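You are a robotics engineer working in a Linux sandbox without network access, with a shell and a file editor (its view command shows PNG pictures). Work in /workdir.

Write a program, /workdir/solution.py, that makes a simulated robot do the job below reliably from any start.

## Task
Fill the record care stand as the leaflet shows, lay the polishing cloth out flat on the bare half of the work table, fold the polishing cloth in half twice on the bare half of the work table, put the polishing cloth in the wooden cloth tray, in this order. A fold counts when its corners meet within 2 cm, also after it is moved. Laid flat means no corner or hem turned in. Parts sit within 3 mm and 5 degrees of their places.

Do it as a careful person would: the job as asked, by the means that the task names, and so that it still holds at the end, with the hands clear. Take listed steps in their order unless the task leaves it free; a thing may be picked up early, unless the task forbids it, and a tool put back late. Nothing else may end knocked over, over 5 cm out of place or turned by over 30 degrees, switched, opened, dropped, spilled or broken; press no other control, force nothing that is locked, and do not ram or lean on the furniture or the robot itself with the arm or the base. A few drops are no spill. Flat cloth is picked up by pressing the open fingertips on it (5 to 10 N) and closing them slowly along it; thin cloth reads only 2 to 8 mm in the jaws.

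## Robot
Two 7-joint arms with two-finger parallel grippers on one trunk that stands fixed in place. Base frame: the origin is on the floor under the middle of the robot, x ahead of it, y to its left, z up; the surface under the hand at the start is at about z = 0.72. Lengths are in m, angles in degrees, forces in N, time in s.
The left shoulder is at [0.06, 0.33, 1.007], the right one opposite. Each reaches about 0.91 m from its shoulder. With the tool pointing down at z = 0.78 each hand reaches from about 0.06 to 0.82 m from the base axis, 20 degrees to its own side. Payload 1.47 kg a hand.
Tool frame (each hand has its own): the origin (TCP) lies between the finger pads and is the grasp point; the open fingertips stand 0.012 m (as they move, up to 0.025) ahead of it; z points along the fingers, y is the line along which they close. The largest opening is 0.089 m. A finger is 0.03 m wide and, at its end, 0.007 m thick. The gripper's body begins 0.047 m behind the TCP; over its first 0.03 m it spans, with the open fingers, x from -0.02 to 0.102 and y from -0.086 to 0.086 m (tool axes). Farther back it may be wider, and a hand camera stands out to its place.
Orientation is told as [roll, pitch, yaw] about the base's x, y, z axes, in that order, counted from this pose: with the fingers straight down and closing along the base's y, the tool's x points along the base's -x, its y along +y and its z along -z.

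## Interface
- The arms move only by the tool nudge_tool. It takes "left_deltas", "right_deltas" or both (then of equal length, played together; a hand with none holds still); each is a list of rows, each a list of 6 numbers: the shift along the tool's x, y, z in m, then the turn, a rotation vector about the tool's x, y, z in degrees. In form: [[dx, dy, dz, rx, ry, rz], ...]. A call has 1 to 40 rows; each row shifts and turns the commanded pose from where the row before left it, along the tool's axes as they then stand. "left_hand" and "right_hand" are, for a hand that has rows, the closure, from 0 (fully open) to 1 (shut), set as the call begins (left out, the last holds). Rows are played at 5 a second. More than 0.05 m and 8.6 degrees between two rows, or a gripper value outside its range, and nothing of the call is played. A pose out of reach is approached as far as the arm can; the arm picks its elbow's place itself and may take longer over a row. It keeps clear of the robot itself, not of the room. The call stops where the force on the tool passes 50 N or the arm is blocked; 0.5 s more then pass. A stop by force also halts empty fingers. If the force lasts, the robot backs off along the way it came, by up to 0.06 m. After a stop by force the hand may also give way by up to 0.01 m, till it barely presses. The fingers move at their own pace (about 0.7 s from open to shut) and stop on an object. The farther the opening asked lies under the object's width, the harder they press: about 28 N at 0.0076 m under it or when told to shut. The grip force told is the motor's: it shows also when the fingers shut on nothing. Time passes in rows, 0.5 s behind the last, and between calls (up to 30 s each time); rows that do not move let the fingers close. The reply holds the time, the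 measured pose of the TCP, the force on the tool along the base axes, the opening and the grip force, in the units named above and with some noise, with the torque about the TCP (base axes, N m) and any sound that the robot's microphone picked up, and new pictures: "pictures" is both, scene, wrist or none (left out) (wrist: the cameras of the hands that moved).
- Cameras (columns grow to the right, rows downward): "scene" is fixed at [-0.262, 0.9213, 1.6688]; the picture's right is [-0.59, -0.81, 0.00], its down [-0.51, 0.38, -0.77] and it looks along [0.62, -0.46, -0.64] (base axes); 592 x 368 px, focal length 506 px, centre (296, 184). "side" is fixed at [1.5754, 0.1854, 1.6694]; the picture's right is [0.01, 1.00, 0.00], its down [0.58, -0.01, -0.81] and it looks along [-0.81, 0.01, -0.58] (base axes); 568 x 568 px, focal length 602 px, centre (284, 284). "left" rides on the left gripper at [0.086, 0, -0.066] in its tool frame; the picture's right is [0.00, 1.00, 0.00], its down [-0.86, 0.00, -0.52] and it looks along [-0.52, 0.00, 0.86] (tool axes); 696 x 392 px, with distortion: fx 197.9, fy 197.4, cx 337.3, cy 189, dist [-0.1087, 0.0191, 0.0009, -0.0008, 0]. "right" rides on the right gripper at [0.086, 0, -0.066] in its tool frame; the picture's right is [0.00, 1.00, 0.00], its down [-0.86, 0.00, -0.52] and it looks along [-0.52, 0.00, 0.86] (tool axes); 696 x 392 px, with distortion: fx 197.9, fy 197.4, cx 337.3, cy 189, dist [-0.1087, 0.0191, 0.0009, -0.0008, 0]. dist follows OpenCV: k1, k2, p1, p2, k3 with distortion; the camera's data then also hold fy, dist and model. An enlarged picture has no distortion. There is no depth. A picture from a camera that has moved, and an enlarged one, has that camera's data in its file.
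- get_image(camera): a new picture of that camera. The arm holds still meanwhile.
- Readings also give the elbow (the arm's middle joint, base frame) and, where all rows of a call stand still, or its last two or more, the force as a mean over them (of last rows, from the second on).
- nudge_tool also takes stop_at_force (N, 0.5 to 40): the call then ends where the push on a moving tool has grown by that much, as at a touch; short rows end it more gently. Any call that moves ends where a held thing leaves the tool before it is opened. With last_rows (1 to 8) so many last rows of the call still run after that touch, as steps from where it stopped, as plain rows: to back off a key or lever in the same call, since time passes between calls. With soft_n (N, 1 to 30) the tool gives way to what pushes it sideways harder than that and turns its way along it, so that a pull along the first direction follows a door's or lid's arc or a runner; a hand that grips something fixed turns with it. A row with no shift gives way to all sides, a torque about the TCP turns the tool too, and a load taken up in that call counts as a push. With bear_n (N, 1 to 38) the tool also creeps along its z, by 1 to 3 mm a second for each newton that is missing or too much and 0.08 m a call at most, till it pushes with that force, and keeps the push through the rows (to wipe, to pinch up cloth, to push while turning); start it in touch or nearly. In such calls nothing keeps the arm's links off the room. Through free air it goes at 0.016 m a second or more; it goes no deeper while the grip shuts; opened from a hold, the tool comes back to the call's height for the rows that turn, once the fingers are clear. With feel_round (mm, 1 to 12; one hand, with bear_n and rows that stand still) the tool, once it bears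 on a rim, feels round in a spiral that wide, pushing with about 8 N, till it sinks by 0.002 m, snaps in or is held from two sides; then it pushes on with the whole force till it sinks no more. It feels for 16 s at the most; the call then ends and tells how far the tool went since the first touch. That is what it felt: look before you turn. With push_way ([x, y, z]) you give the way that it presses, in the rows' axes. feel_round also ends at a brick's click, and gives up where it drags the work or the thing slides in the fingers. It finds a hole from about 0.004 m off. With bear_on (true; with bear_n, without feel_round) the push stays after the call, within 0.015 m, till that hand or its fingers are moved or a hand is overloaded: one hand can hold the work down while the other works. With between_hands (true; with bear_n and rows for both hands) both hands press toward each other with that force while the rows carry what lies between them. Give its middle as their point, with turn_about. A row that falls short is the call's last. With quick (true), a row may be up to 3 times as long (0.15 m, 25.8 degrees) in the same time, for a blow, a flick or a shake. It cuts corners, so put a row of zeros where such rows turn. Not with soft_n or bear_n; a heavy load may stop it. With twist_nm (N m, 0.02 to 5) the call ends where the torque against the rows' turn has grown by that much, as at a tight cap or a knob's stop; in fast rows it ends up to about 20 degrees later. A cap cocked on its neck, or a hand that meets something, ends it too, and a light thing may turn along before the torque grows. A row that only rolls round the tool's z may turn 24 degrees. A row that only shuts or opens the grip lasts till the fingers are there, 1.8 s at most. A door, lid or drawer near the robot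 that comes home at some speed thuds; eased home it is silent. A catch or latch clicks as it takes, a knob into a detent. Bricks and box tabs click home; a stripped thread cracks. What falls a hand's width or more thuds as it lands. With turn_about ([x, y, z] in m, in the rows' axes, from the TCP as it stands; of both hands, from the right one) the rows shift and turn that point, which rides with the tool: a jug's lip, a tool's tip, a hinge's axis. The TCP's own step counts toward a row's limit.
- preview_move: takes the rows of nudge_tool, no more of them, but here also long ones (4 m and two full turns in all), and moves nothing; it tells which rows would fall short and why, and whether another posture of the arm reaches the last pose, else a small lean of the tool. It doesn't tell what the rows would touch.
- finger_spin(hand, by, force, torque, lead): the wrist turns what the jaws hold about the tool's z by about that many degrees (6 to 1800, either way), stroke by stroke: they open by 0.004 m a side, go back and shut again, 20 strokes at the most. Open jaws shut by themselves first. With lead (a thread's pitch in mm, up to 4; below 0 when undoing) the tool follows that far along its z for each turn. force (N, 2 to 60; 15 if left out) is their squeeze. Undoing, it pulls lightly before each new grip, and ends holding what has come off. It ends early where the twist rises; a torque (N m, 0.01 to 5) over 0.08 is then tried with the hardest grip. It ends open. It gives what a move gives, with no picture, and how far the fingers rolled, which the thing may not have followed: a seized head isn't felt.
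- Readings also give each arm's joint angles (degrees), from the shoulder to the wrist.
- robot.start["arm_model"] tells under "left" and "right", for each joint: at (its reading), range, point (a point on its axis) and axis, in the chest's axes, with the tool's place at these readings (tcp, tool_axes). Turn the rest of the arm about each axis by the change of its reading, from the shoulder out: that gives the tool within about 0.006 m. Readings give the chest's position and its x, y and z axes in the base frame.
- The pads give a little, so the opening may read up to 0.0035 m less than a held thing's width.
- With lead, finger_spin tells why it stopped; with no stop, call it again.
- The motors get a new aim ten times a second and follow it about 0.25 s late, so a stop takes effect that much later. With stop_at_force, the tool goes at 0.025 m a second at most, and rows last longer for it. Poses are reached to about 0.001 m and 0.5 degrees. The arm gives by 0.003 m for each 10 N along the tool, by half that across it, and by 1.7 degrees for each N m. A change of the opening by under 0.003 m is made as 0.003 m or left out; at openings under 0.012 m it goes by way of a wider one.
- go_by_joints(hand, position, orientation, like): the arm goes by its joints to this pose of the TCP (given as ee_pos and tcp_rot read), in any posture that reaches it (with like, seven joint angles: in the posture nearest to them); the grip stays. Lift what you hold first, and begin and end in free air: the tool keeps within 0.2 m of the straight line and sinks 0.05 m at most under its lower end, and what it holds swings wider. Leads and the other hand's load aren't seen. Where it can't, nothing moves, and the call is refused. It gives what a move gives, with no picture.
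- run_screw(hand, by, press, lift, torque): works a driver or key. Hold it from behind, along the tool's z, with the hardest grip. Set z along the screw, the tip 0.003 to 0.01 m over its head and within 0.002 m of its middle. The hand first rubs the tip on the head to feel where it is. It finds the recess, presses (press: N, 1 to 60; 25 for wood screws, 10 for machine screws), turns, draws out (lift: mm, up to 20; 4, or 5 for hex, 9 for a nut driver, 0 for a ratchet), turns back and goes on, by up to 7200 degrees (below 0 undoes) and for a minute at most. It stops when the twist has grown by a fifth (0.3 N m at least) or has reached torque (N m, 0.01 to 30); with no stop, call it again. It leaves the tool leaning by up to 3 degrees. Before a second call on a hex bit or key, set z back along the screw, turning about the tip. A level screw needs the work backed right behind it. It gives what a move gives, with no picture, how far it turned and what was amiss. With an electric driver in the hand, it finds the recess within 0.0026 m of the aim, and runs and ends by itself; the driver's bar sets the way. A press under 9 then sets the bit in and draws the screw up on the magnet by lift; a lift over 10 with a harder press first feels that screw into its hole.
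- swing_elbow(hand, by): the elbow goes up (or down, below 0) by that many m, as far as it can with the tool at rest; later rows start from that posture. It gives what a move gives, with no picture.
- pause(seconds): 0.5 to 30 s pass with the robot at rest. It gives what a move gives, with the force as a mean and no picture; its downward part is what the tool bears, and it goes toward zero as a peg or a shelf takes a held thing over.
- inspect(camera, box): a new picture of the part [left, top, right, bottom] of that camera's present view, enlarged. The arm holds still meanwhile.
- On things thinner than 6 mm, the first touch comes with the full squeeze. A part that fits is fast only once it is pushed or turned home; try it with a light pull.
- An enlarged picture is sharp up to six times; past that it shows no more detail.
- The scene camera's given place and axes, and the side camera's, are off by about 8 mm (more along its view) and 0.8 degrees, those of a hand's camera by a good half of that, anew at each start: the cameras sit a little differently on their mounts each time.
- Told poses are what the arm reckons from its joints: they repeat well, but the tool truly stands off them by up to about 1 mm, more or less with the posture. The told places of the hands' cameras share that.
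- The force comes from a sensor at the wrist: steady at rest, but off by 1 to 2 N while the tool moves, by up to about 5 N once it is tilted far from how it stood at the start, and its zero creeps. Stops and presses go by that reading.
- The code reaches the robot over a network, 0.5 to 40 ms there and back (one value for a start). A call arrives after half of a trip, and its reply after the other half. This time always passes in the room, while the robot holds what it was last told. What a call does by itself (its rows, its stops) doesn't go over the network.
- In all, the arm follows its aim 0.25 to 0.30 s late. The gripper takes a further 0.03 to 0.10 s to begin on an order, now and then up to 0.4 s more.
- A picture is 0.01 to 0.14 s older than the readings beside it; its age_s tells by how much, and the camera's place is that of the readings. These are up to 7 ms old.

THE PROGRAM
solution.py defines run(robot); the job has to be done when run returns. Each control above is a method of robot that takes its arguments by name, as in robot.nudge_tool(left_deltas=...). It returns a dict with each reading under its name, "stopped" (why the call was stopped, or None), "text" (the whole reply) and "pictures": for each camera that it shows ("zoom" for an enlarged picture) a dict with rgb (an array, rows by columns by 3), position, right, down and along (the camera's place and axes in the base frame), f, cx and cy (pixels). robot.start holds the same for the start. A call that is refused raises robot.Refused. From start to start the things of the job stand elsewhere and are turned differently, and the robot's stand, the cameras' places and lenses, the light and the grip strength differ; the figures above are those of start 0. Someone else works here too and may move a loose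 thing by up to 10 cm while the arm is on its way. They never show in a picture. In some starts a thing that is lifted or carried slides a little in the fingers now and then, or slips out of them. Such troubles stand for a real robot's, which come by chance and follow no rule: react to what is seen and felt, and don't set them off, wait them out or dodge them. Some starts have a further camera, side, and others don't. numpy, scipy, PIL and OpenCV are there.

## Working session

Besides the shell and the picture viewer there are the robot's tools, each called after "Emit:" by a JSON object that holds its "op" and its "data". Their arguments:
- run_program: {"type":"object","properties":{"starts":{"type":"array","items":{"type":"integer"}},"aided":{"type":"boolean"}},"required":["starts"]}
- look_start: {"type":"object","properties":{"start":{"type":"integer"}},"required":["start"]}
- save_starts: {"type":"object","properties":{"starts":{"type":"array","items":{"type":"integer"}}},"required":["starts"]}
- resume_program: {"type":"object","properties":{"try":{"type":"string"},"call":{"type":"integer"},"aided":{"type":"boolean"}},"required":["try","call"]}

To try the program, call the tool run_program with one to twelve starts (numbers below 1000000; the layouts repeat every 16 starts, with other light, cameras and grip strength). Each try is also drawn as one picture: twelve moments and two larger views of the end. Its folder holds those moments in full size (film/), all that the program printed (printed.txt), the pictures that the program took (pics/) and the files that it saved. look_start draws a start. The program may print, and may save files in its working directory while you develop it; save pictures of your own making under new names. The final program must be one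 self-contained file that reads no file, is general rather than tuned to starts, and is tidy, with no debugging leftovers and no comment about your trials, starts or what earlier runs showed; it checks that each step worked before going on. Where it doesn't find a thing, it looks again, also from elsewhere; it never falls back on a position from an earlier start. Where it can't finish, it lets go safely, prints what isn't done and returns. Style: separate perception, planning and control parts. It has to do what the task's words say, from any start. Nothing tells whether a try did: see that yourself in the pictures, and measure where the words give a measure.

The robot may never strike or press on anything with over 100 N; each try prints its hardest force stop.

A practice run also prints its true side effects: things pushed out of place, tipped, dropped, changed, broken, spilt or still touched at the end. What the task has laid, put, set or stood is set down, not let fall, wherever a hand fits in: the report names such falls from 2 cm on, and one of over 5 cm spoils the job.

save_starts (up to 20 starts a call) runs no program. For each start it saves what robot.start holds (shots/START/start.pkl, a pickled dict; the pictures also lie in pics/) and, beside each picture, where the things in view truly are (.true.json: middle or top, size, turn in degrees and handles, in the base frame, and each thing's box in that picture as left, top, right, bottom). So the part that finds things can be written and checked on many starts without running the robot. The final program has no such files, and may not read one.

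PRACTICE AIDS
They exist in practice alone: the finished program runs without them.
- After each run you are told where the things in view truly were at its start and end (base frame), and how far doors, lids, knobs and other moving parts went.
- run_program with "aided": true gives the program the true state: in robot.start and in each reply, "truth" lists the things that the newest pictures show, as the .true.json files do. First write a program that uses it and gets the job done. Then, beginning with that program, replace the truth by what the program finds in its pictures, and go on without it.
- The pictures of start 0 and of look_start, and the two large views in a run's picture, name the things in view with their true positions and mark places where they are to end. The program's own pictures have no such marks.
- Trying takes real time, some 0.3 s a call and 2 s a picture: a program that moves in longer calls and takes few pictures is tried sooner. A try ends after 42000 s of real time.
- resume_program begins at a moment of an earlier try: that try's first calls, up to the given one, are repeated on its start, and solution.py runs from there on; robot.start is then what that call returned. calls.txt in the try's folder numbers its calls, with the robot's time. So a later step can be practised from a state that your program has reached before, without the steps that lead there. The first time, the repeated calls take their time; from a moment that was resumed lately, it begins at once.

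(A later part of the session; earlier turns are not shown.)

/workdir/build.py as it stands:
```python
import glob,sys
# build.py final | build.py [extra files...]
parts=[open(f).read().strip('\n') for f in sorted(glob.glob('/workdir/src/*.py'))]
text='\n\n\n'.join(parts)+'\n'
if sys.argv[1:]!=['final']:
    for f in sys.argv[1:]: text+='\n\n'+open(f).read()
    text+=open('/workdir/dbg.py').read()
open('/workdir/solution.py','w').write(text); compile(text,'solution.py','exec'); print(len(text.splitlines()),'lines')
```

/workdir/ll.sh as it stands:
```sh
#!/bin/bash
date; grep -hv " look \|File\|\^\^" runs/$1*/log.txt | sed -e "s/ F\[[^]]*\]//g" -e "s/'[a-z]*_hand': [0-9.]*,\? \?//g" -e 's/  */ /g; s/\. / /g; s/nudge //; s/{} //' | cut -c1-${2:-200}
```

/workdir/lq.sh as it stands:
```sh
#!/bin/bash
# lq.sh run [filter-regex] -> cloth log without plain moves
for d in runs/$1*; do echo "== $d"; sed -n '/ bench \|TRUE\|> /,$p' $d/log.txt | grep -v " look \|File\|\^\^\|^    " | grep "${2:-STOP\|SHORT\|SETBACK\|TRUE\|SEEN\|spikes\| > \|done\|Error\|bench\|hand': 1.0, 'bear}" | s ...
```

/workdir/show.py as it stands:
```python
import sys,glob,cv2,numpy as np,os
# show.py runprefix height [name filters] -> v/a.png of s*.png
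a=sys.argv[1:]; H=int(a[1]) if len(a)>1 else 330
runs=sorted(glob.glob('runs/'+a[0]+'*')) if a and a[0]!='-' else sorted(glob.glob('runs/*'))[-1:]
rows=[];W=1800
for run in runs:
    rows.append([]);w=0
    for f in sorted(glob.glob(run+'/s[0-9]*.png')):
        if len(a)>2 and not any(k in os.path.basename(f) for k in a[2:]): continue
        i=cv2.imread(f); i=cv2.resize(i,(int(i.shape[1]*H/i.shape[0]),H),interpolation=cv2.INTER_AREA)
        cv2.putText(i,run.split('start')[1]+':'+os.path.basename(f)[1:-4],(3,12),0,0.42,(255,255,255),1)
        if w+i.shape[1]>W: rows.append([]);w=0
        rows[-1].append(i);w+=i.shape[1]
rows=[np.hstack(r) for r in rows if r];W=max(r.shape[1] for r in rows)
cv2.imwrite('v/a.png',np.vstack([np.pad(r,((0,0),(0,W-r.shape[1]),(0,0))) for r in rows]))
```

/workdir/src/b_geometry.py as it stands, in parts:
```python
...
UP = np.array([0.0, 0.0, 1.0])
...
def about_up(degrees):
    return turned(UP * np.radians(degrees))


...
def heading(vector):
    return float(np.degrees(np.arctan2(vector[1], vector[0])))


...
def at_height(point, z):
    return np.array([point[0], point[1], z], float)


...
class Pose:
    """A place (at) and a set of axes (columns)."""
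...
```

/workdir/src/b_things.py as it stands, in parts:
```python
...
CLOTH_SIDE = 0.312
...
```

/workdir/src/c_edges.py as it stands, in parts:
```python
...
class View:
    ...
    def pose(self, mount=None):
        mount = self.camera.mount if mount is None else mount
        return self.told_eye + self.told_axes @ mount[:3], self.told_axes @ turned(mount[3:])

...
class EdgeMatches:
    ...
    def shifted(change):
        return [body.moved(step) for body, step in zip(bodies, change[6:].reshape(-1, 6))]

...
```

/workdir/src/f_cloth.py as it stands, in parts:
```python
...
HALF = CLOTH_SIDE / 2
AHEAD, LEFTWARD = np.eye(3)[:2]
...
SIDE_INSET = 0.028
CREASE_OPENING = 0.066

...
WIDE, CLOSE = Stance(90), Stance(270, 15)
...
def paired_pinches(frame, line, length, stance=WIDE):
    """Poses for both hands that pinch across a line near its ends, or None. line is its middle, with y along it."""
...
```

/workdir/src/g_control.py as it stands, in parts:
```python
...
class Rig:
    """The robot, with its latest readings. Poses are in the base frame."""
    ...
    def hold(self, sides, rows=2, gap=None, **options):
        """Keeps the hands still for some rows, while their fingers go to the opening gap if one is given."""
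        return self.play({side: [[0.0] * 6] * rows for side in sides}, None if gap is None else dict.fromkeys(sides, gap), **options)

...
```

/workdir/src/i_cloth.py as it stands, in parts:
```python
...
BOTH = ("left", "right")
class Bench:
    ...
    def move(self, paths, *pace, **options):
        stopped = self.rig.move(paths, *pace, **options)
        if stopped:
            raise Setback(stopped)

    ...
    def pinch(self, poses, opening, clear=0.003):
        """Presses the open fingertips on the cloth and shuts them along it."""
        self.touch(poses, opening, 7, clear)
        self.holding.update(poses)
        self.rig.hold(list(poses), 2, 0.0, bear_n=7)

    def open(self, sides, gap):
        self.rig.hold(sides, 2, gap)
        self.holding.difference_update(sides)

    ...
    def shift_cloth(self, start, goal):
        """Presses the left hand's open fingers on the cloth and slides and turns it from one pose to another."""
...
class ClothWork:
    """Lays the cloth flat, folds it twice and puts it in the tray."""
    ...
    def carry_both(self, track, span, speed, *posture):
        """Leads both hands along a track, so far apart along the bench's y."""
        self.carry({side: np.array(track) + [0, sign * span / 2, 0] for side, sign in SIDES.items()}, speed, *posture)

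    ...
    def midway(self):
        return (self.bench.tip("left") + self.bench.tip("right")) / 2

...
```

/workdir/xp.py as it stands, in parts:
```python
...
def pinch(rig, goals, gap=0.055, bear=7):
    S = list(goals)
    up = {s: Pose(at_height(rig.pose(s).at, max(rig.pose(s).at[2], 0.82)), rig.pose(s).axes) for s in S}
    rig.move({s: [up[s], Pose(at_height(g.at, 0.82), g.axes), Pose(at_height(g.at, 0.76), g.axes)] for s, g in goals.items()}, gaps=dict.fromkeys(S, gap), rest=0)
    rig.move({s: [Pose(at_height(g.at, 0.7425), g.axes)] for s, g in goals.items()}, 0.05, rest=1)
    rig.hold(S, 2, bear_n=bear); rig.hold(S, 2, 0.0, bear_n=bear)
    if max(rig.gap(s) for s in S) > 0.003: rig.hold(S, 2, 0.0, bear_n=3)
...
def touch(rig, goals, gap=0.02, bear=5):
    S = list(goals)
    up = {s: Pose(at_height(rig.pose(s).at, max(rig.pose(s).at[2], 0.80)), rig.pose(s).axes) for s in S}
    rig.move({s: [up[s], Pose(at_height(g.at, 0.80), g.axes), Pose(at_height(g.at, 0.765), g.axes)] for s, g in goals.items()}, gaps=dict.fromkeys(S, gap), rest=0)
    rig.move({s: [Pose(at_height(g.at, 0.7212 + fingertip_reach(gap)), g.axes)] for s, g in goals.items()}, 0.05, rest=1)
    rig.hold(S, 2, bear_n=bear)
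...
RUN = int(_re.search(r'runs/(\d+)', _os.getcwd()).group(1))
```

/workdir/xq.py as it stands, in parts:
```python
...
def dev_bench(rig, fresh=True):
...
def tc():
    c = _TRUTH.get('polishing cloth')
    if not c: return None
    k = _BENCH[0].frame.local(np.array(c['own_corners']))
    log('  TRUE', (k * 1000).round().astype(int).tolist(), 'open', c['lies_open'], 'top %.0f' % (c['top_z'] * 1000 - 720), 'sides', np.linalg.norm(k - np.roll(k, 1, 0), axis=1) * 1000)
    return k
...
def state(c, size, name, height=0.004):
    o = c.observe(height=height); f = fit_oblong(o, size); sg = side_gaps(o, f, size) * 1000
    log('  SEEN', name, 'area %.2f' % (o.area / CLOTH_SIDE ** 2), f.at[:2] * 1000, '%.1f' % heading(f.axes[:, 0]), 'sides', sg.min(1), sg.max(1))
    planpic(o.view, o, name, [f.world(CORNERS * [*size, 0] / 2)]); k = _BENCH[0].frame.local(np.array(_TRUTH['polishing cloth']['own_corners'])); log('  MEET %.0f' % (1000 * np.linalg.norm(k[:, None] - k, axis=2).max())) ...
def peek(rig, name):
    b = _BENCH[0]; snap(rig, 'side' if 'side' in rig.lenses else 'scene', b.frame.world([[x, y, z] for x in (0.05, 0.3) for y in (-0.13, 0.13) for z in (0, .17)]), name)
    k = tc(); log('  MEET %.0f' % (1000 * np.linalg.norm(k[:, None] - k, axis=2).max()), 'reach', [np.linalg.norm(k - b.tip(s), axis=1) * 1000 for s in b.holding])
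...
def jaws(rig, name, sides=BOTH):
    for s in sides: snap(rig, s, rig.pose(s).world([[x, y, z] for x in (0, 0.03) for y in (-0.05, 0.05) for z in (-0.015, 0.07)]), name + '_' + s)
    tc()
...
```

Emit:
{"op": "resume_program", "data": {"try": "043_start8", "call": 72, "aided": true}}

```text
start 8: the program ran to its end; ended at 180 s after 13 calls; force stops 0; side effects: none; picture: runs/044_start8/film.png
truly, at the start (base frame, m): record wash bottle middle [0.53, 0.565, 0.8], turned -90.0 degrees; stylus fluid vial middle [0.45, 0.385, 0.78], turned -90.0 degrees; record weight middle [0.525, 0.48, 0.766], turned -90.0 degrees; single adaptor middle [0.448, 0.446, 0.754], turned -90.0 degrees; velvet record brush middle [0.447, 0.546, 0.763], turned -86.0 degrees; bubble level middle [0.52, 0.395, 0.757], turned -90.0 degrees; polishing cloth middle [0.554, 0.185, 0.742], its own corners [[0.574, 0.163, 0.721], [0.636, 0.118, 0.725], [0.55, 0.224, 0.721], [0.448, 0.206, 0.721]], 21% lying open; bare half of the work table top [0.65, 0.41, 0.72], turned -90.0 degrees; tray top [0.509, -0.18, 0.725], turned -92.0 degrees; wooden cloth tray middle [0.509, -0.18, 0.731], turned -92.0 degrees; cream care board middle [0.565, 0.48, 0.734], turned -90.0 degrees
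truly, at the end (base frame, m): record wash bottle middle [0.53, 0.565, 0.8], turned -90.0 degrees; stylus fluid vial middle [0.45, 0.385, 0.78], turned -90.0 degrees; record weight middle [0.525, 0.48, 0.766], turned -90.0 degrees; single adaptor middle [0.448, 0.446, 0.754], turned -90.0 degrees; velvet record brush middle [0.447, 0.546, 0.763], turned -86.0 degrees; bubble level middle [0.52, 0.395, 0.757], turned -90.0 degrees; polishing cloth middle [0.543, 0.146, 0.721], its own corners [[0.388, -0.009, 0.724], [0.387, 0.305, 0.721], [0.703, 0.297, 0.721], [0.702, -0.007, 0.721]], 99% lying open; bare half of the work table top [0.65, 0.41, 0.72], turned -90.0 degrees; tray top [0.509, -0.18, 0.725], turned -92.0 degrees; wooden cloth tray middle [0.509, -0.18, 0.731], turned -92.0 degrees
truly, parts that move: badge die slide slides from 0 (shut) to 100 (open) mm: 0 at the start, 0 to 0 on the way, 0 at the end; badge press plunger slides from 0 (shut) to 31 (open) mm: -0 at the start, -0 to -0 on the way, -0 at the end
```

```bash
cd /workdir && ./ll.sh 044 150 | tail -22; python show.py 044 500; tail -1 runs/044_start8/calls.txt
```

```text
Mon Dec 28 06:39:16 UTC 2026
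156.8 #1 4 l [386.6 274.9 783.6] [ 0 0 90.1] gap 0.0 g20 r [386.5 18 782.8] [ -0.1 -0.3 -90.3] gap 0.0 g20 
159.1 #2 9 l [560.8 276.5 779.5] [ 0.1 0 90.1] gap 0.0 g20 r [559.3 16.4 779.1] [ 0.2 0.1 -90.3] gap 0.0 g20 
160.9 #3 6 l [560.5 274.4 747.1] [ 0.1 0 89.6] gap 0.0 g20 r [559.8 19.4 747.6] [ 0.2 0.2 -90.3] gap 0.0 g20 
161.8 #4 2 {'bear_n': 4} l [560.9 274.3 745.1] [ 0 0 89.6] gap 0.0 g20 r [559.7 19.7 745.4] [ 0.2 0.1 -90.3] gap 0.0 g20 
162.8 #5 2 {'bear_n': 4} l [561.1 274.2 745.1] [ 0 0 89.6] gap 0.0 g20 r [559.6 19.6 745.4] [ 0.3 0.2 -90.2] gap 0.0 g20 
165.1 #6 9 {'bear_n': 4} l [636.1 273.9 745.1] [ 0 -0.1 89.6] gap 0.0 g20 r [634.6 19.9 745.4] [ 0.2 0.2 -90.3] gap 0.0 g20 
166.5 #7 4 l [635.4 273.6 793.5] [ 0 0 89.6] gap 0.0 g20 r [635.1 19.5 793.4] [ 0.1 0.1 -90.2] gap 0.0 g20 
168.2 #8 6 l [681 283.7 778.7] [ 0.1 0 89.6] gap 0.0 g20 r [679.7 7.5 779.1] [ -0.2 0.1 -90.1] gap 0.0 g20 
170.0 #9 6 l [680.6 284.5 747.3] [ 0 0 90.1] gap 0.0 g20 r [680 8.1 747 ] [ 0.2 -0.1 -90.2] gap 0.0 g21 
170.9 #10 2 {'bear_n': 8} l [681.8 284.5 745 ] [-0.4 0 90.1] gap 0.0 g20 r [680.9 8.7 745.5] [ 0.4 0 -90.2] gap 0.0 g20 
175.5 #11 19 r [ 361.4 -360.2 1048.2] [ -0.4 0.1 -49.7] gap 0.0 g20 
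179.8 #12 19 l [ 528.9 145.9 1076.4] [ 0.2 -2.8 0 ] gap 0.0 g21 
179.8 SEEN flat area 1.03 [170.7 -0.8] -0.1 sides [-4.6 -3 -6.2 -4.3] [-0.7 2.2 -1.2 1.4]
179.8 TRUE [[18, -156, 4], [16, 158, 1], [332, 151, 1], [332, -153, 1]] open 0.99 top 9 sides [314 314 316.1 304 ]
179.8 MEET 443
179.8 done real 241
85 179.8 s inspect
```

View /workdir/v/a.png

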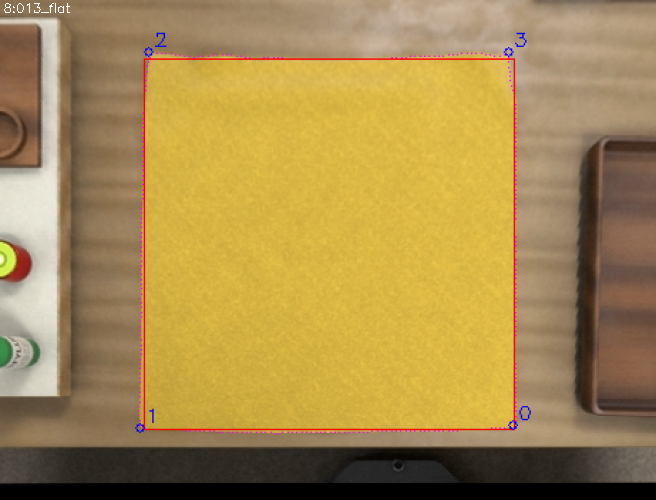

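```bash
cd /workdir && sed -n '/^class Camera/,$p' src/b_geometry.py; grep -n "mount" src/*.py | cut -c1-170; sed -n '/def find_stand/,/def search/p' src/h_stand.py; grep -n "CLOTH_SIDE =" src/*.py
```

```text
src/c_edges.py:10:        self.mount = np.zeros(6)
src/c_edges.py:28:    def pose(self, mount=None):
src/c_edges.py:29:        mount = self.camera.mount if mount is None else mount
src/c_edges.py:30:        return self.told_eye + self.told_axes @ mount[:3], self.told_axes @ turned(mount[3:])
src/c_edges.py:36:    def project(self, points, mount=None):
src/c_edges.py:37:        eye, axes = self.pose(mount)
src/c_edges.py:116:    def misses(self, body, mount=None):
src/c_edges.py:118:        return ((self.view.project(body.world(self.points), mount) - self.found) * self.normals).sum(axis=1)
src/c_edges.py:153:    """Finds the mount of a camera along with the level places of some bodies, and returns the bodies.
src/c_edges.py:164:        mount, moved = camera.mount + change[:6], shifted(change)
src/c_edges.py:165:        return np.concatenate([*(match.misses(moved[k], mount) for k, match in matches), 0.5 * mount / MOUNT_SPREAD]), weights
src/c_edges.py:169:        camera.mount, bodies = camera.mount + change[:6], shifted(change)
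src/c_edges.py:296:    """The board and the stand on it as they fit this view alone, whatever the camera's mount, or None."""
src/c_edges.py:309:    """The board and the stand as several views of one camera show them, or None. Also finds that camera's mount."""
src/h_stand.py:83:        mount = camera.mount
src/h_stand.py:101:            camera.mount = mount
    def find_stand(self):
        """Finds the board, the stand and the parts, and with them how the hand's camera sits."""
        camera, enough = self.rig.cameras[self.side], 0.6 - 0.035 * len(self.seated)
        mount = camera.mount
        self.stand, self.loose, self.seated = None, {}, set()
        for eye, turn in FIRST_LOOKS:
            eye = np.array(eye)
            self.travel(look_pose(self.side, eye, np.array([0.6, eye[1], BOARD_Z]), yaw_for(self.side, eye, turn)), WIDEST_GAP)
            self.board = find_board(self.rig.look(self.side))
            if self.board is None:
                continue
            view = self.rig.look(self.side, around(at_height(self.board.at, BOARD_Z), 0.16))
            balance_colours(view, self.board)
            if sight_stand(view, self.board, 0.75 * enough) is None:
                continue
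            views = [self.look_at_board(*look) for look in BOARD_LOOKS]
            found = settle_stand(views, self.board, enough)
            if found:
                self.board, self.stand = found
                self.search(PARTS, views)
                return
            camera.mount = mount
        raise Unfinished("the record care stand wasn't found")

    def follow_stand(self, views):
        """Brings the stand's place up to date, with a new search if the views don't show it near the old one."""
        stand = locate(views, [self.stand], 0.004, self.other_parts(), 0.4)
        if stand is None:
            self.find_stand()
        else:
            self.stand = stand
        return stand is not None

    def search(self, parts, views):
src/b_things.py:84:CLOTH_SIDE = 0.312
```

```bash
cd /workdir && sed -n '/^class Camera/,/^class EdgeMatches/p' src/c_edges.py; sed -n '/^def calibrate/,/^def [a-z]/p' src/c_edges.py; grep -h " bench \|mount" runs/02[89]*/log.txt | cut -c1-220 | head -20
```

```text
class Camera:
    """What has been learnt of a camera: how far it sits off its told place and axes (a shift and a rotation
    vector in its own axes), and the gains that take out its colour cast."""

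    def __init__(self):
        self.mount = np.zeros(6)
        self.gains = np.ones(3, np.float32)


class View:
    """An undistorted picture with the camera that took it. screens are bodies that block its sight."""

    def __init__(self, picture, camera, screens=()):
        self.rgb = np.asarray(picture["rgb"], np.float32)
        self.tones = cv2.GaussianBlur(np.log(self.rgb + 25.0), (0, 0), 0.8)
        self.focal = float(picture["f"])
        self.centre = np.array([picture["cx"], picture["cy"]], float) - 0.5
        self.told_eye = np.array(picture["position"], float)
        self.told_axes = np.c_[picture["right"], picture["down"], picture["along"]].astype(float)
        self.camera = camera
        self.screens = list(screens)
        self.masks = {}

    def pose(self, mount=None):
        mount = self.camera.mount if mount is None else mount
        return self.told_eye + self.told_axes @ mount[:3], self.told_axes @ turned(mount[3:])

    @property
    def eye(self):
        return self.pose()[0]

    def project(self, points, mount=None):
        eye, axes = self.pose(mount)
        seen = (np.asarray(points) - eye) @ axes
        return self.centre + self.focal * seen[..., :2] / np.maximum(seen[..., 2:], 1e-3)

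    def on_plane(self, pixels, z):
        eye, axes = self.pose()
        pixels = np.atleast_2d(pixels)
        rays = np.c_[(pixels - self.centre) / self.focal, np.ones(len(pixels))] @ axes.T
        return eye + rays * ((z - eye[2]) / np.minimum(rays[:, 2], -1e-3))[:, None]

    def shows(self, points, others=(), border=4):
        """Whether each point is in the picture and not behind the fingers or one of the other bodies."""
        pixels = self.project(points)
        visible = ((pixels > border) & (pixels < np.array(self.rgb.shape[1::-1]) - 1 - border)).all(axis=1)
        for screen in self.screens:
            visible &= ~screen.hides(points, self.eye, 0.001)
        for body in others:
            visible &= ~body.hides(points, self.eye, -0.0007)
        return visible

    def ratios(self):
        """Green over red and blue over red at each pixel."""
        colours = cv2.GaussianBlur(self.rgb, (0, 0), 1.0) * self.camera.gains + 1.0
        return colours[..., 1] / colours[..., 0], colours[..., 2] / colours[..., 0]

    def mask(self, colour):
        if colour not in self.masks:
            inside = [(ratio > low) & (ratio < high) for ratio, (low, high) in zip(self.ratios(), COLOURS[colour])]
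            self.masks[colour] = (inside[0] & inside[1]).astype(np.float32)
        return self.masks[colour]

    def edge_tensor(self, blur):
        """The products of the colour slopes across and down the picture, averaged over blur pixels."""
        across, down = (cv2.Sobel(self.tones, cv2.CV_32F, *order, scale=1 / 8) for order in ((1, 0), (0, 1)))
        tensor = np.dstack([(a * b).sum(axis=2) for a, b in ((across, across), (across, down), (down, down))])
        tensor /= (tensor[..., :1] + tensor[..., 2:] + 0.04 ** 2)
        return cv2.GaussianBlur(tensor, (0, 0), blur) * max(1.0, blur / 1.2)


def sample(image, pixels):
    """The image's values at an array of pixel places (rows, columns, 2); zero outside it."""
    pixels = np.asarray(pixels, np.float32)
    return cv2.remap(image, pixels[..., 0], pixels[..., 1], cv2.INTER_LINEAR)


def visible_edges(view, body, others):
    """The body's edge points (in its own frame) that the view shows, and the edges' directions in the picture."""
    points, ways = body.shape.edges(body.local(view.eye))
    visible = view.shows(body.world(points), [body, *others])
    points, ways = points[visible], ways[visible]
    return points, unit(view.project(body.world(points + 1e-4 * ways)) - view.project(body.world(points)))


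class EdgeMatches:
def calibrate(sightings, bodies):
    """Finds the mount of a camera along with the level places of some bodies, and returns the bodies.
    Each sighting is a view and the bodies as they fit that view alone."""
    camera = sightings[0][0].camera
    matches = [(k, EdgeMatches(view, body, [*seen[:k], *seen[k + 1:]], 0.001))
               for view, seen in sightings for k, body in enumerate(seen)]
    weights = np.r_[np.concatenate([match.weights for _, match in matches]), np.ones(6)]

    def shifted(change):
        return [body.moved(step) for body, step in zip(bodies, change[6:].reshape(-1, 6))]

    def residuals(change):
        mount, moved = camera.mount + change[:6], shifted(change)
        return np.concatenate([*(match.misses(moved[k], mount) for k, match in matches), 0.5 * mount / MOUNT_SPREAD]), weights

    for scale in (8, 3, 1, 0.7, 0.7):
        change = solve(residuals, np.r_[MOUNT_SPREAD, np.tile(LEVEL_SPREAD, len(bodies))], scale)
        camera.mount, bodies = camera.mount + change[:6], shifted(change)
    return bodies


def evidence(view, body, others=()):
 20.9 mount [-0.6  0.8 11.9  8.2 10.1 -6.1] stand [1.6 2.4 0. ] 0.44 []
 26.5 bench [-195. -338.    0.] 0.62 w 0.431 tray (array([  6.2,   7.2, -11. ]), 0.5097141570738586)
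 24.6 mount [ 10.5  10.5  -2.9  23.  -29.1 -12.8] stand [-5.1  2.4  0. ] 0.08 []
 30.4 bench [-194.7 -334.1    0. ] 0.17 w 0.426 tray (array([  3.2,  -9. , -11. ]), -1.1468373061853896)
 26.0 mount [ 5.9  0.6 -2.7  4.2  6.  -1.4] stand [-0.   0.5  0. ] 0.12 []
 31.7 bench [-195.7 -325.5    0. ] 0.13 w 0.410 tray (array([  3.8,   4.1, -11. ]), 2.3074118370590497)
 24.5 mount [ 0.   4.9  1.2 -1.4  3.8  1.2] stand [-1.1 -0.8  0. ] 0.01 []
 30.2 bench [-192.6 -329.6    0. ] -0.03 w 0.419 tray (array([  3.1,   1.4, -11. ]), -1.1124725991220572)
 21.1 mount [ 4.2  0.9 11.   9.4 -5.3 -3.1] stand [1.4 0.8 0. ] -0.08
 27.1 bench [-195.1 -340.1    0. ] -0.06 w 0.439 tray (array([  0.1,  -0.8, -11. ]), 0.0483549780725383)
 25.1 mount [ -1.7   5.6 -10.2   4.8  -8.5   6.9] stand [-0.8 -0.5  0. ] -0.05
 31.3 bench [-194.9 -328.1    0. ] -0.11 w 0.416 tray (array([ -1.4,   0.3, -11. ]), -0.31544608569481625)
 26.3 mount [ 6.7  0.7 -3.1  4.6  2.8  1.1] stand [-0.1  0.1  0. ] -0.07
 32.2 bench [-195.4 -327.8    0. ] -0.1 w 0.416 tray (array([ -3.5,   1.7, -11. ]), 0.48215185650551007)
 24.8 mount [ 0.5  5.   1.1 -1.   2.2  3.7] stand [-1.2 -1.2  0. ] -0.1
 30.7 bench [-193.3 -332.1    0. ] -0.17 w 0.425 tray (array([  6.5,  -1.3, -11. ]), 0.295634009251458)
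```

```bash
cd /workdir && sed -i 's/^CLOTH_SIDE = 0.312/CLOTH_SIDE = 0.315/' src/b_things.py
cat > e1.py <<'EOF'

def fold2(self, middle, width, stance, opening, flatten=True):
    global CREASE_OPENING
    bench = self.bench; CREASE_OPENING = opening
    bench.pinch(paired_pinches(bench.frame, middle, width, stance), opening)
    jaws(self.rig, 'pinched', ['left'])
    span, rise = self.span() - 0.001, stance.rise * UP
    y = self.midway() * LEFTWARD
    self.carry_both([self.midway() + UP * 0.06, self.midway() + UP * 0.165, y + [-0.04, 0, 0.165]], span, 0.15, stance)
    self.peek('hang')
    self.carry_both(y + rise + [[-0.04, 0, 0.06], [0.0, 0, 0.03], [0.05, 0, 0.012], [0.16, 0, 0.005]], span, 0.12, stance)
    self.peek('laid')
    bench.open(BOTH, 0.018)
    ridge = opening / 2
    if flatten:
        self.carry_both(y + rise + [[0.165, 0, 0.6 * ridge], [0.169 + 0.6 * ridge, 0, 0.5 * ridge], [0.173 + 0.8 * ridge, 0, 0.0015]], span, 0.06, stance)
        self.peek('swept')
    self.carry_both([self.midway() + UP * 0.06], span, 0.15, stance)
    self.carry_both([self.midway() + UP * 0.06], 0.28, 0.2, stance)
def run(robot):
    rig = Rig(robot); b = dev_bench(rig, False)
    c = ClothWork(rig, b)
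    opening, off = {45: (0.046, 0), 46: (0.07, 0)}[RUN]
    fold2(c, Pose([0.1745 + off, 0, 0]), CLOTH_SIDE, WIDE, opening)
    state(c, (HALF, CLOTH_SIDE), 'fold1')
EOF
python build.py xp.py xq.py e1.py
```

```text
2000 lines
```

Emit:
{"op": "resume_program", "data": {"try": "044_start8", "call": 85, "aided": true}}

```text
start 8: the program ran to its end; ended at 216 s after 17 calls; force stops 0; side effects: none; picture: runs/045_start8/film.png
truly, at the start (base frame, m): record wash bottle middle [0.53, 0.565, 0.8], turned -90.0 degrees; stylus fluid vial middle [0.45, 0.385, 0.78], turned -90.0 degrees; record weight middle [0.525, 0.48, 0.766], turned -90.0 degrees; single adaptor middle [0.448, 0.446, 0.754], turned -90.0 degrees; velvet record brush middle [0.447, 0.546, 0.763], turned -86.0 degrees; bubble level middle [0.52, 0.395, 0.757], turned -90.0 degrees; polishing cloth middle [0.554, 0.185, 0.742], its own corners [[0.574, 0.163, 0.721], [0.636, 0.118, 0.725], [0.55, 0.224, 0.721], [0.448, 0.206, 0.721]], 21% lying open; bare half of the work table top [0.65, 0.41, 0.72], turned -90.0 degrees; tray top [0.509, -0.18, 0.725], turned -92.0 degrees; wooden cloth tray middle [0.509, -0.18, 0.731], turned -92.0 degrees; cream care board middle [0.565, 0.48, 0.734], turned -90.0 degrees
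truly, at the end (base frame, m): record wash bottle middle [0.53, 0.565, 0.8], turned -90.0 degrees; stylus fluid vial middle [0.45, 0.385, 0.78], turned -90.0 degrees; record weight middle [0.525, 0.48, 0.766], turned -90.0 degrees; single adaptor middle [0.448, 0.446, 0.754], turned -90.0 degrees; velvet record brush middle [0.447, 0.546, 0.763], turned -86.0 degrees; bubble level middle [0.52, 0.395, 0.757], turned -90.0 degrees; polishing cloth middle [0.462, 0.148, 0.721], its own corners [[0.39, -0.008, 0.726], [0.39, 0.305, 0.722], [0.389, 0.306, 0.721], [0.388, -0.008, 0.721]], 51% lying open; bare half of the work table top [0.65, 0.41, 0.72], turned -90.0 degrees; tray top [0.509, -0.18, 0.725], turned -92.0 degrees; wooden cloth tray middle [0.509, -0.18, 0.731], turned -92.0 degrees
truly, parts that move: badge die slide slides from 0 (shut) to 100 (open) mm: 0 at the start, 0 to 0 on the way, 0 at the end; badge press plunger slides from 0 (shut) to 31 (open) mm: -0 at the start, -0 to -0 on the way, -0 at the end
```

Emit:
{"op": "resume_program", "data": {"try": "044_start8", "call": 85, "aided": true}}

```text
start 8: the program ran to its end; ended at 216 s after 17 calls; force stops 0; side effects: none; picture: runs/046_start8/film.png
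truly, at the start (base frame, m): record wash bottle middle [0.53, 0.565, 0.8], turned -90.0 degrees; stylus fluid vial middle [0.45, 0.385, 0.78], turned -90.0 degrees; record weight middle [0.525, 0.48, 0.766], turned -90.0 degrees; single adaptor middle [0.448, 0.446, 0.754], turned -90.0 degrees; velvet record brush middle [0.447, 0.546, 0.763], turned -86.0 degrees; bubble level middle [0.52, 0.395, 0.757], turned -90.0 degrees; polishing cloth middle [0.554, 0.185, 0.742], its own corners [[0.574, 0.163, 0.721], [0.636, 0.118, 0.725], [0.55, 0.224, 0.721], [0.448, 0.206, 0.721]], 21% lying open; bare half of the work table top [0.65, 0.41, 0.72], turned -90.0 degrees; tray top [0.509, -0.18, 0.725], turned -92.0 degrees; wooden cloth tray middle [0.509, -0.18, 0.731], turned -92.0 degrees; cream care board middle [0.565, 0.48, 0.734], turned -90.0 degrees
truly, at the end (base frame, m): record wash bottle middle [0.53, 0.565, 0.8], turned -90.0 degrees; stylus fluid vial middle [0.45, 0.385, 0.78], turned -90.0 degrees; record weight middle [0.525, 0.48, 0.766], turned -90.0 degrees; single adaptor middle [0.448, 0.446, 0.754], turned -90.0 degrees; velvet record brush middle [0.447, 0.546, 0.763], turned -86.0 degrees; bubble level middle [0.52, 0.395, 0.757], turned -90.0 degrees; polishing cloth middle [0.472, 0.144, 0.722], its own corners [[0.412, -0.02, 0.724], [0.39, 0.293, 0.721], [0.406, 0.305, 0.721], [0.405, -0.01, 0.721]], 51% lying open; bare half of the work table top [0.65, 0.41, 0.72], turned -90.0 degrees; tray top [0.509, -0.18, 0.725], turned -92.0 degrees; wooden cloth tray middle [0.509, -0.18, 0.731], turned -92.0 degrees
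truly, parts that move: badge die slide slides from 0 (shut) to 100 (open) mm: 0 at the start, 0 to 0 on the way, 0 at the end; badge press plunger slides from 0 (shut) to 31 (open) mm: -0 at the start, -0 to -0 on the way, -0 at the end
```

```bash
cd /workdir && ./lq.sh 04[56] "STOP\|SHORT\|SETBACK\|TRUE\|SEEN\|reach\|done\|Error\|hand': 1.0, 'bear"; python show.py 04[56] 300
```

```text
== runs/045_start8
193.1 TRUE [[39, -156, 3], [39, 160, 1], [315, 156, 1], [315, -156, 1]] open 0.88 top 16 sides [276 316 276 312]
197.1 TRUE [[-44, -154, 19], [-36, 157, 22], [-37, 156, 18], [-38, -151, 18]] open 0.07 top 176 sides [ 6.8 311.1 4.2 307 ]
197.1 MEET 311 reach [[144 , 317.3, 318.2, 144.4]), [317.9, 141.7, 145.4, 315.7])]
201.3 TRUE [[20, -155, 6], [19, 158, 2], [18, 159, 1], [19, -155, 1]] open 0.49 top 21 sides [ 5.1 313 1.7 314 ]
201.3 MEET 314 reach [[142.8, 317.5, 318.8, 143.8]), [316.3, 143.7, 144.9, 316.8])]
204.7 TRUE [[20, -155, 6], [19, 158, 2], [18, 159, 1], [18, -155, 1]] open 0.51 top 6 sides [ 5.4 313 1.7 314 ]
204.7 MEET 314 reach []
215.6 SEEN fold1 area 0.50 [94.4 0.6] -0.1 sides [-3.3 -1.6 -3.5 -2.6] [1.7 0.7 2.4 0.7]
215.6 TRUE [[20, -155, 6], [19, 158, 2], [18, 159, 1], [18, -155, 1]] open 0.51 top 6 sides [ 5.4 313 1.7 314 ]
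215.6 done real 523
== runs/046_start8
193.1 TRUE [[53, -156, 3], [53, 161, 1], [300, 158, 1], [298, -156, 1]] open 0.79 top 33 sides [245 317 247 314]
197.1 TRUE [[-50, -162, 39], [-29, 145, 23], [-36, 158, 36], [-29, -154, 36]] open 0.1 top 193 sides [ 22.7 308.2 19.7 312.1]
197.1 MEET 320 reach [[127.2, 306.7, 312.7, 128.5]), [316.4, 139.8, 128.6, 310.3])]
201.3 TRUE [[41, -167, 4], [19, 146, 1], [35, 158, 1], [35, -157, 1]] open 0.48 top 37 sides [ 12 313.7 20 315 ]
201.3 MEET 325 reach [[124.8, 308.1, 312.2, 128 ]), [317.1, 140.6, 127.2, 310.3])]
205.1 TRUE [[42, -167, 4], [19, 146, 1], [35, 158, 1], [35, -157, 1]] open 0.51 top 17 sides [ 12.6 313.8 20 315 ]
205.1 MEET 325 reach []
216.0 SEEN fold1 area 0.51 [100.6 -3.4] 4.9 sides [ -4.6 -3.8 -10.4 -8.6] [6.7 1.3 4.3 3.7]
216.0 TRUE [[42, -167, 4], [19, 146, 1], [35, 158, 1], [35, -157, 1]] open 0.51 top 17 sides [ 12.6 313.8 20 315 ]
216.0 done real 237
```

View /workdir/v/a.png

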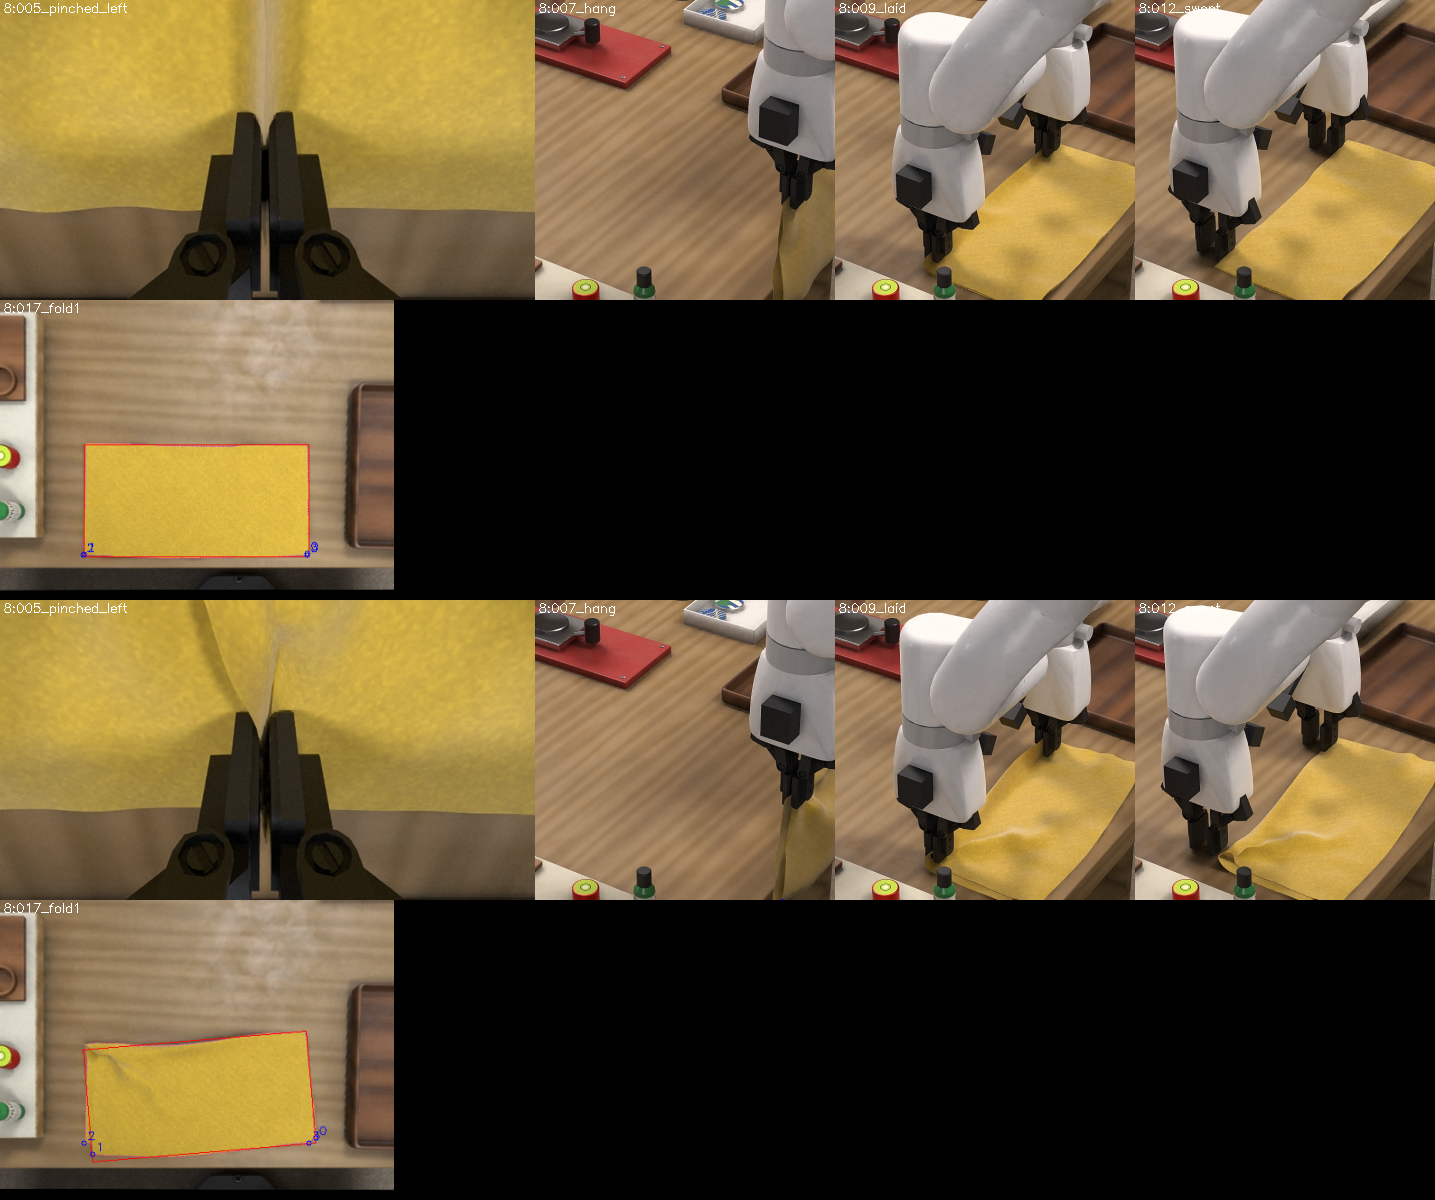

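```bash
cd /workdir
python - <<'EOF'
s=open('/workdir/e1.py').read()
head=s[:s.index('def run(robot):')]
open('/workdir/xf.py','w').write(head)
EOF
sed -i 's/self.touch(poses, opening, 7, clear)/self.touch(poses, opening, PINCH_FORCE, clear)/; s/self.rig.hold(list(poses), 2, 0.0, bear_n=7)/self.rig.hold(list(poses), 2, 0.0, bear_n=PINCH_FORCE)/' src/i_cloth.py; sed -i 's/^CREASE_OPENING = 0.066/CREASE_OPENING = 0.046\nPINCH_FORCE = 7/' src/f_cloth.py
cat > e1.py <<'EOF'
def run(robot):
    global PINCH_FORCE
    rig = Rig(robot); b = dev_bench(rig, False)
    c = ClothWork(rig, b)
    b.shift_cloth(Pose([0.097, 0.001, 0]), Pose([0.18, -0.02, 0], about_up(-90)))
    f = state(c, (CLOTH_SIDE, HALF), 'turned'); k = tc()
    f = Pose([k[:, 0].mean(), f.at[1], 0], f.axes)
    PINCH_FORCE = 10
    fold2(c, f, HALF, CLOSE, 0.046, False)
    state(c, (HALF, HALF), 'fold2')
EOF
python build.py xp.py xq.py xf.py e1.py; tail -1 runs/045_start8/calls.txt
```

```text
2007 lines
102 215.6 s inspect
```

Emit:
{"op": "resume_program", "data": {"try": "045_start8", "call": 102, "aided": true}}

```text
start 8: the program ran to its end; ended at 283 s after 24 calls; force stops 0; side effects: none; picture: runs/047_start8/film.png
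truly, at the start (base frame, m): record wash bottle middle [0.53, 0.565, 0.8], turned -90.0 degrees; stylus fluid vial middle [0.45, 0.385, 0.78], turned -90.0 degrees; record weight middle [0.525, 0.48, 0.766], turned -90.0 degrees; single adaptor middle [0.448, 0.446, 0.754], turned -90.0 degrees; velvet record brush middle [0.447, 0.546, 0.763], turned -86.0 degrees; bubble level middle [0.52, 0.395, 0.757], turned -90.0 degrees; polishing cloth middle [0.554, 0.185, 0.742], its own corners [[0.574, 0.163, 0.721], [0.636, 0.118, 0.725], [0.55, 0.224, 0.721], [0.448, 0.206, 0.721]], 21% lying open; bare half of the work table top [0.65, 0.41, 0.72], turned -90.0 degrees; tray top [0.509, -0.18, 0.725], turned -92.0 degrees; wooden cloth tray middle [0.509, -0.18, 0.731], turned -92.0 degrees; cream care board middle [0.565, 0.48, 0.734], turned -90.0 degrees
truly, at the end (base frame, m): record wash bottle middle [0.53, 0.565, 0.8], turned -90.0 degrees; stylus fluid vial middle [0.45, 0.385, 0.78], turned -90.0 degrees; record weight middle [0.525, 0.48, 0.766], turned -90.0 degrees; single adaptor middle [0.448, 0.446, 0.754], turned -90.0 degrees; velvet record brush middle [0.447, 0.546, 0.763], turned -86.0 degrees; bubble level middle [0.52, 0.395, 0.757], turned -90.0 degrees; polishing cloth middle [0.433, 0.102, 0.721], its own corners [[0.406, 0.222, 0.723], [0.398, 0.216, 0.723], [0.353, -0.007, 0.664], [0.34, 0.059, 0.668]], 35% lying open; bare half of the work table top [0.65, 0.41, 0.72], turned -90.0 degrees; tray top [0.509, -0.18, 0.725], turned -92.0 degrees; wooden cloth tray middle [0.509, -0.18, 0.731], turned -92.0 degrees
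truly, parts that move: badge die slide slides from 0 (shut) to 100 (open) mm: 0 at the start, 0 to 0 on the way, 0 at the end; badge press plunger slides from 0 (shut) to 31 (open) mm: -0 at the start, -0 to -0 on the way, -0 at the end
```

```bash
cd /workdir && ./lq.sh 047 "STOP\|SHORT\|SETBACK\|TRUE\|SEEN\|MEET\|done\|Error\|hand': 1.0, 'bear"; python show.py 047 330; cat runs/047_start8/calls.txt | tail -28 | tr '\n' ' '
```

```text
== runs/047_start8
234.7 TRUE [[22, 49, 6], [331, 67, 2], [332, 68, 1], [21, 50, 1]] open 0.51 top 7 sides [ 5.2 309.5 1.7 311.5]
234.7 MEET 311
234.7 TRUE [[22, 49, 6], [331, 67, 2], [332, 68, 1], [21, 50, 1]] open 0.51 top 7 sides [ 5.2 309.5 1.7 311.5]
254.5 #13 nudge 2 {'bear_n': 10} l [545.9 182.1 748.6] [ 0.3 -15.4 -86.9] gap 2.4 g6 r [550.4 75.4 749 ] [ -0.5 -15.5 93 ] gap 2.0 g11 
254.5 TRUE [[51, 57, 5], [318, 52, 1], [340, 41, 1], [45, 55, 3]] open 0.44 top 18 sides [ 6.6 267.1 24.6 295.4]
258.5 TRUE [[-46, 76, 33], [-44, 48, 16], [87, -113, 1], [-47, -66, -75]] open 0.19 top 173 sides [178.4 32.8 208.1 161.1]
258.5 MEET 233 reach [[189.7, 182.7, 208.2, 233.9]), [135.3, 145.3, 249.3, 254.1])]
262.5 TRUE [[37, 75, 3], [29, 69, 3], [-18, -155, -54], [-32, -88, -50]] open 0.34 top 27 sides [184.8 10 235.9 68.6]
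262.5 MEET 243 reach [[186.3, 187.4, 208.6, 201.7]), [131.7, 137.4, 264.1, 232.9])]
283.3 SEEN fold2 area 0.32 [ 92.4 -12.8] -10.7 sides [-24.8 -49.8 -4 -4.5] [ 2.7 18.9 10.1 2.1]
283.3 TRUE [[36, 75, 3], [28, 69, 3], [-17, -154, -56], [-30, -88, -52]] open 0.35 top 27 sides [184.3 10 235 67.4]
283.3 MEET 242
283.3 done real 584
99 208.3 s nudge_tool 100 211.8 s nudge_tool 101 215.6 s nudge_tool 102 215.6 s inspect 103 221.8 s nudge_tool 104 223.5 s nudge_tool 105 224.5 s nudge_tool 106 228.2 s nudge_tool 107 229.6 s nudge_tool 108 230.5 s nudge_tool 109 234.7 s nudge_tool 110 234.7 s inspect 111 243.5 s nudge_tool 112 244.2 s nudge_tool 113 247.0 s nudge_tool 114 248.7 s nudge_tool 115 254.5 s nudge_tool 116 254.5 s inspect 117 258.5 s nudge_tool 118 258.5 s inspect 119 262.5 s nudge_tool 120 262.5 s inspect 121 263.7 s nudge_tool 122 265.5 s nudge_tool 123 267.4 s nudge_tool 124 274.8 s nudge_tool 125 283.3 s nudge_tool 126 283.4 s inspect 
```

View /workdir/v/a.png

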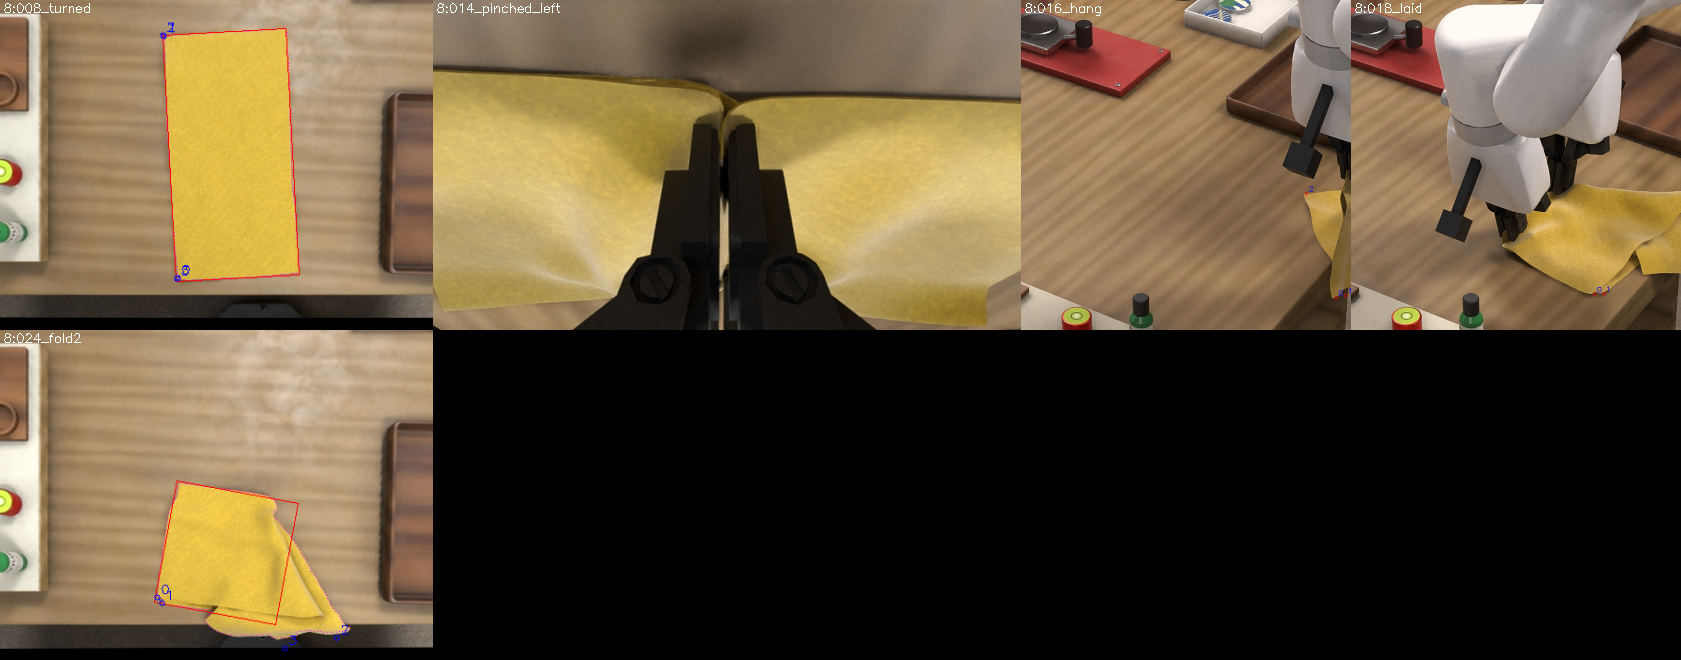

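```bash
cd /workdir
cat > e1.py <<'EOF'
def true_strip():
    k = tc(); a, b = (k[0] + k[3]) / 2, (k[1] + k[2]) / 2; ax = about_up(heading(b - a))
    return Pose(at_height((a + b) / 2 - ax[:, 1] * HALF / 2, 0), ax)
def run(robot):
    global PINCH_FORCE, CREASE_OPENING
    rig = Rig(robot); b = dev_bench(rig, False)
    c = ClothWork(rig, b)
    f = true_strip()
    PINCH_FORCE = 9
    if RUN == 48:
        fold2(c, f, HALF, CLOSE, 0.082, False)
    else:
        CREASE_OPENING = 0.082
        b.touch(paired_pinches(b.frame, f, HALF, CLOSE), 0.082, 9)
        rig.hold(list(BOTH), 2, 0.066, bear_n=9); jaws(rig, 'seed', ['left'])
        b.move({s: [rig.pose(s).shifted(UP * 0.012)] for s in BOTH}, 0.07, rest=1); jaws(rig, 'lifted', ['left'])
        CREASE_OPENING = 0.036
        ps = paired_pinches(b.frame, f, HALF, CLOSE)
        b.move({s: [ps[s].shifted(UP * 0.02)] for s in BOTH}, 0.07, dict.fromkeys(BOTH, 0.036), rest=2)
        b.move({s: [ps[s].shifted(UP * 0.004)] for s in BOTH}, 0.07, rest=1)
        rig.hold(list(BOTH), 2, bear_n=9); jaws(rig, 'again', ['left'])
        b.holding.update(BOTH); rig.hold(list(BOTH), 2, 0.0, bear_n=9)
        b.pinch = lambda *a: None
        fold2(c, f, HALF, CLOSE, 0.036, False)
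    state(c, (HALF, HALF), 'fold2')
EOF
python build.py xp.py xq.py xf.py e1.py
```

```text
2022 lines
```

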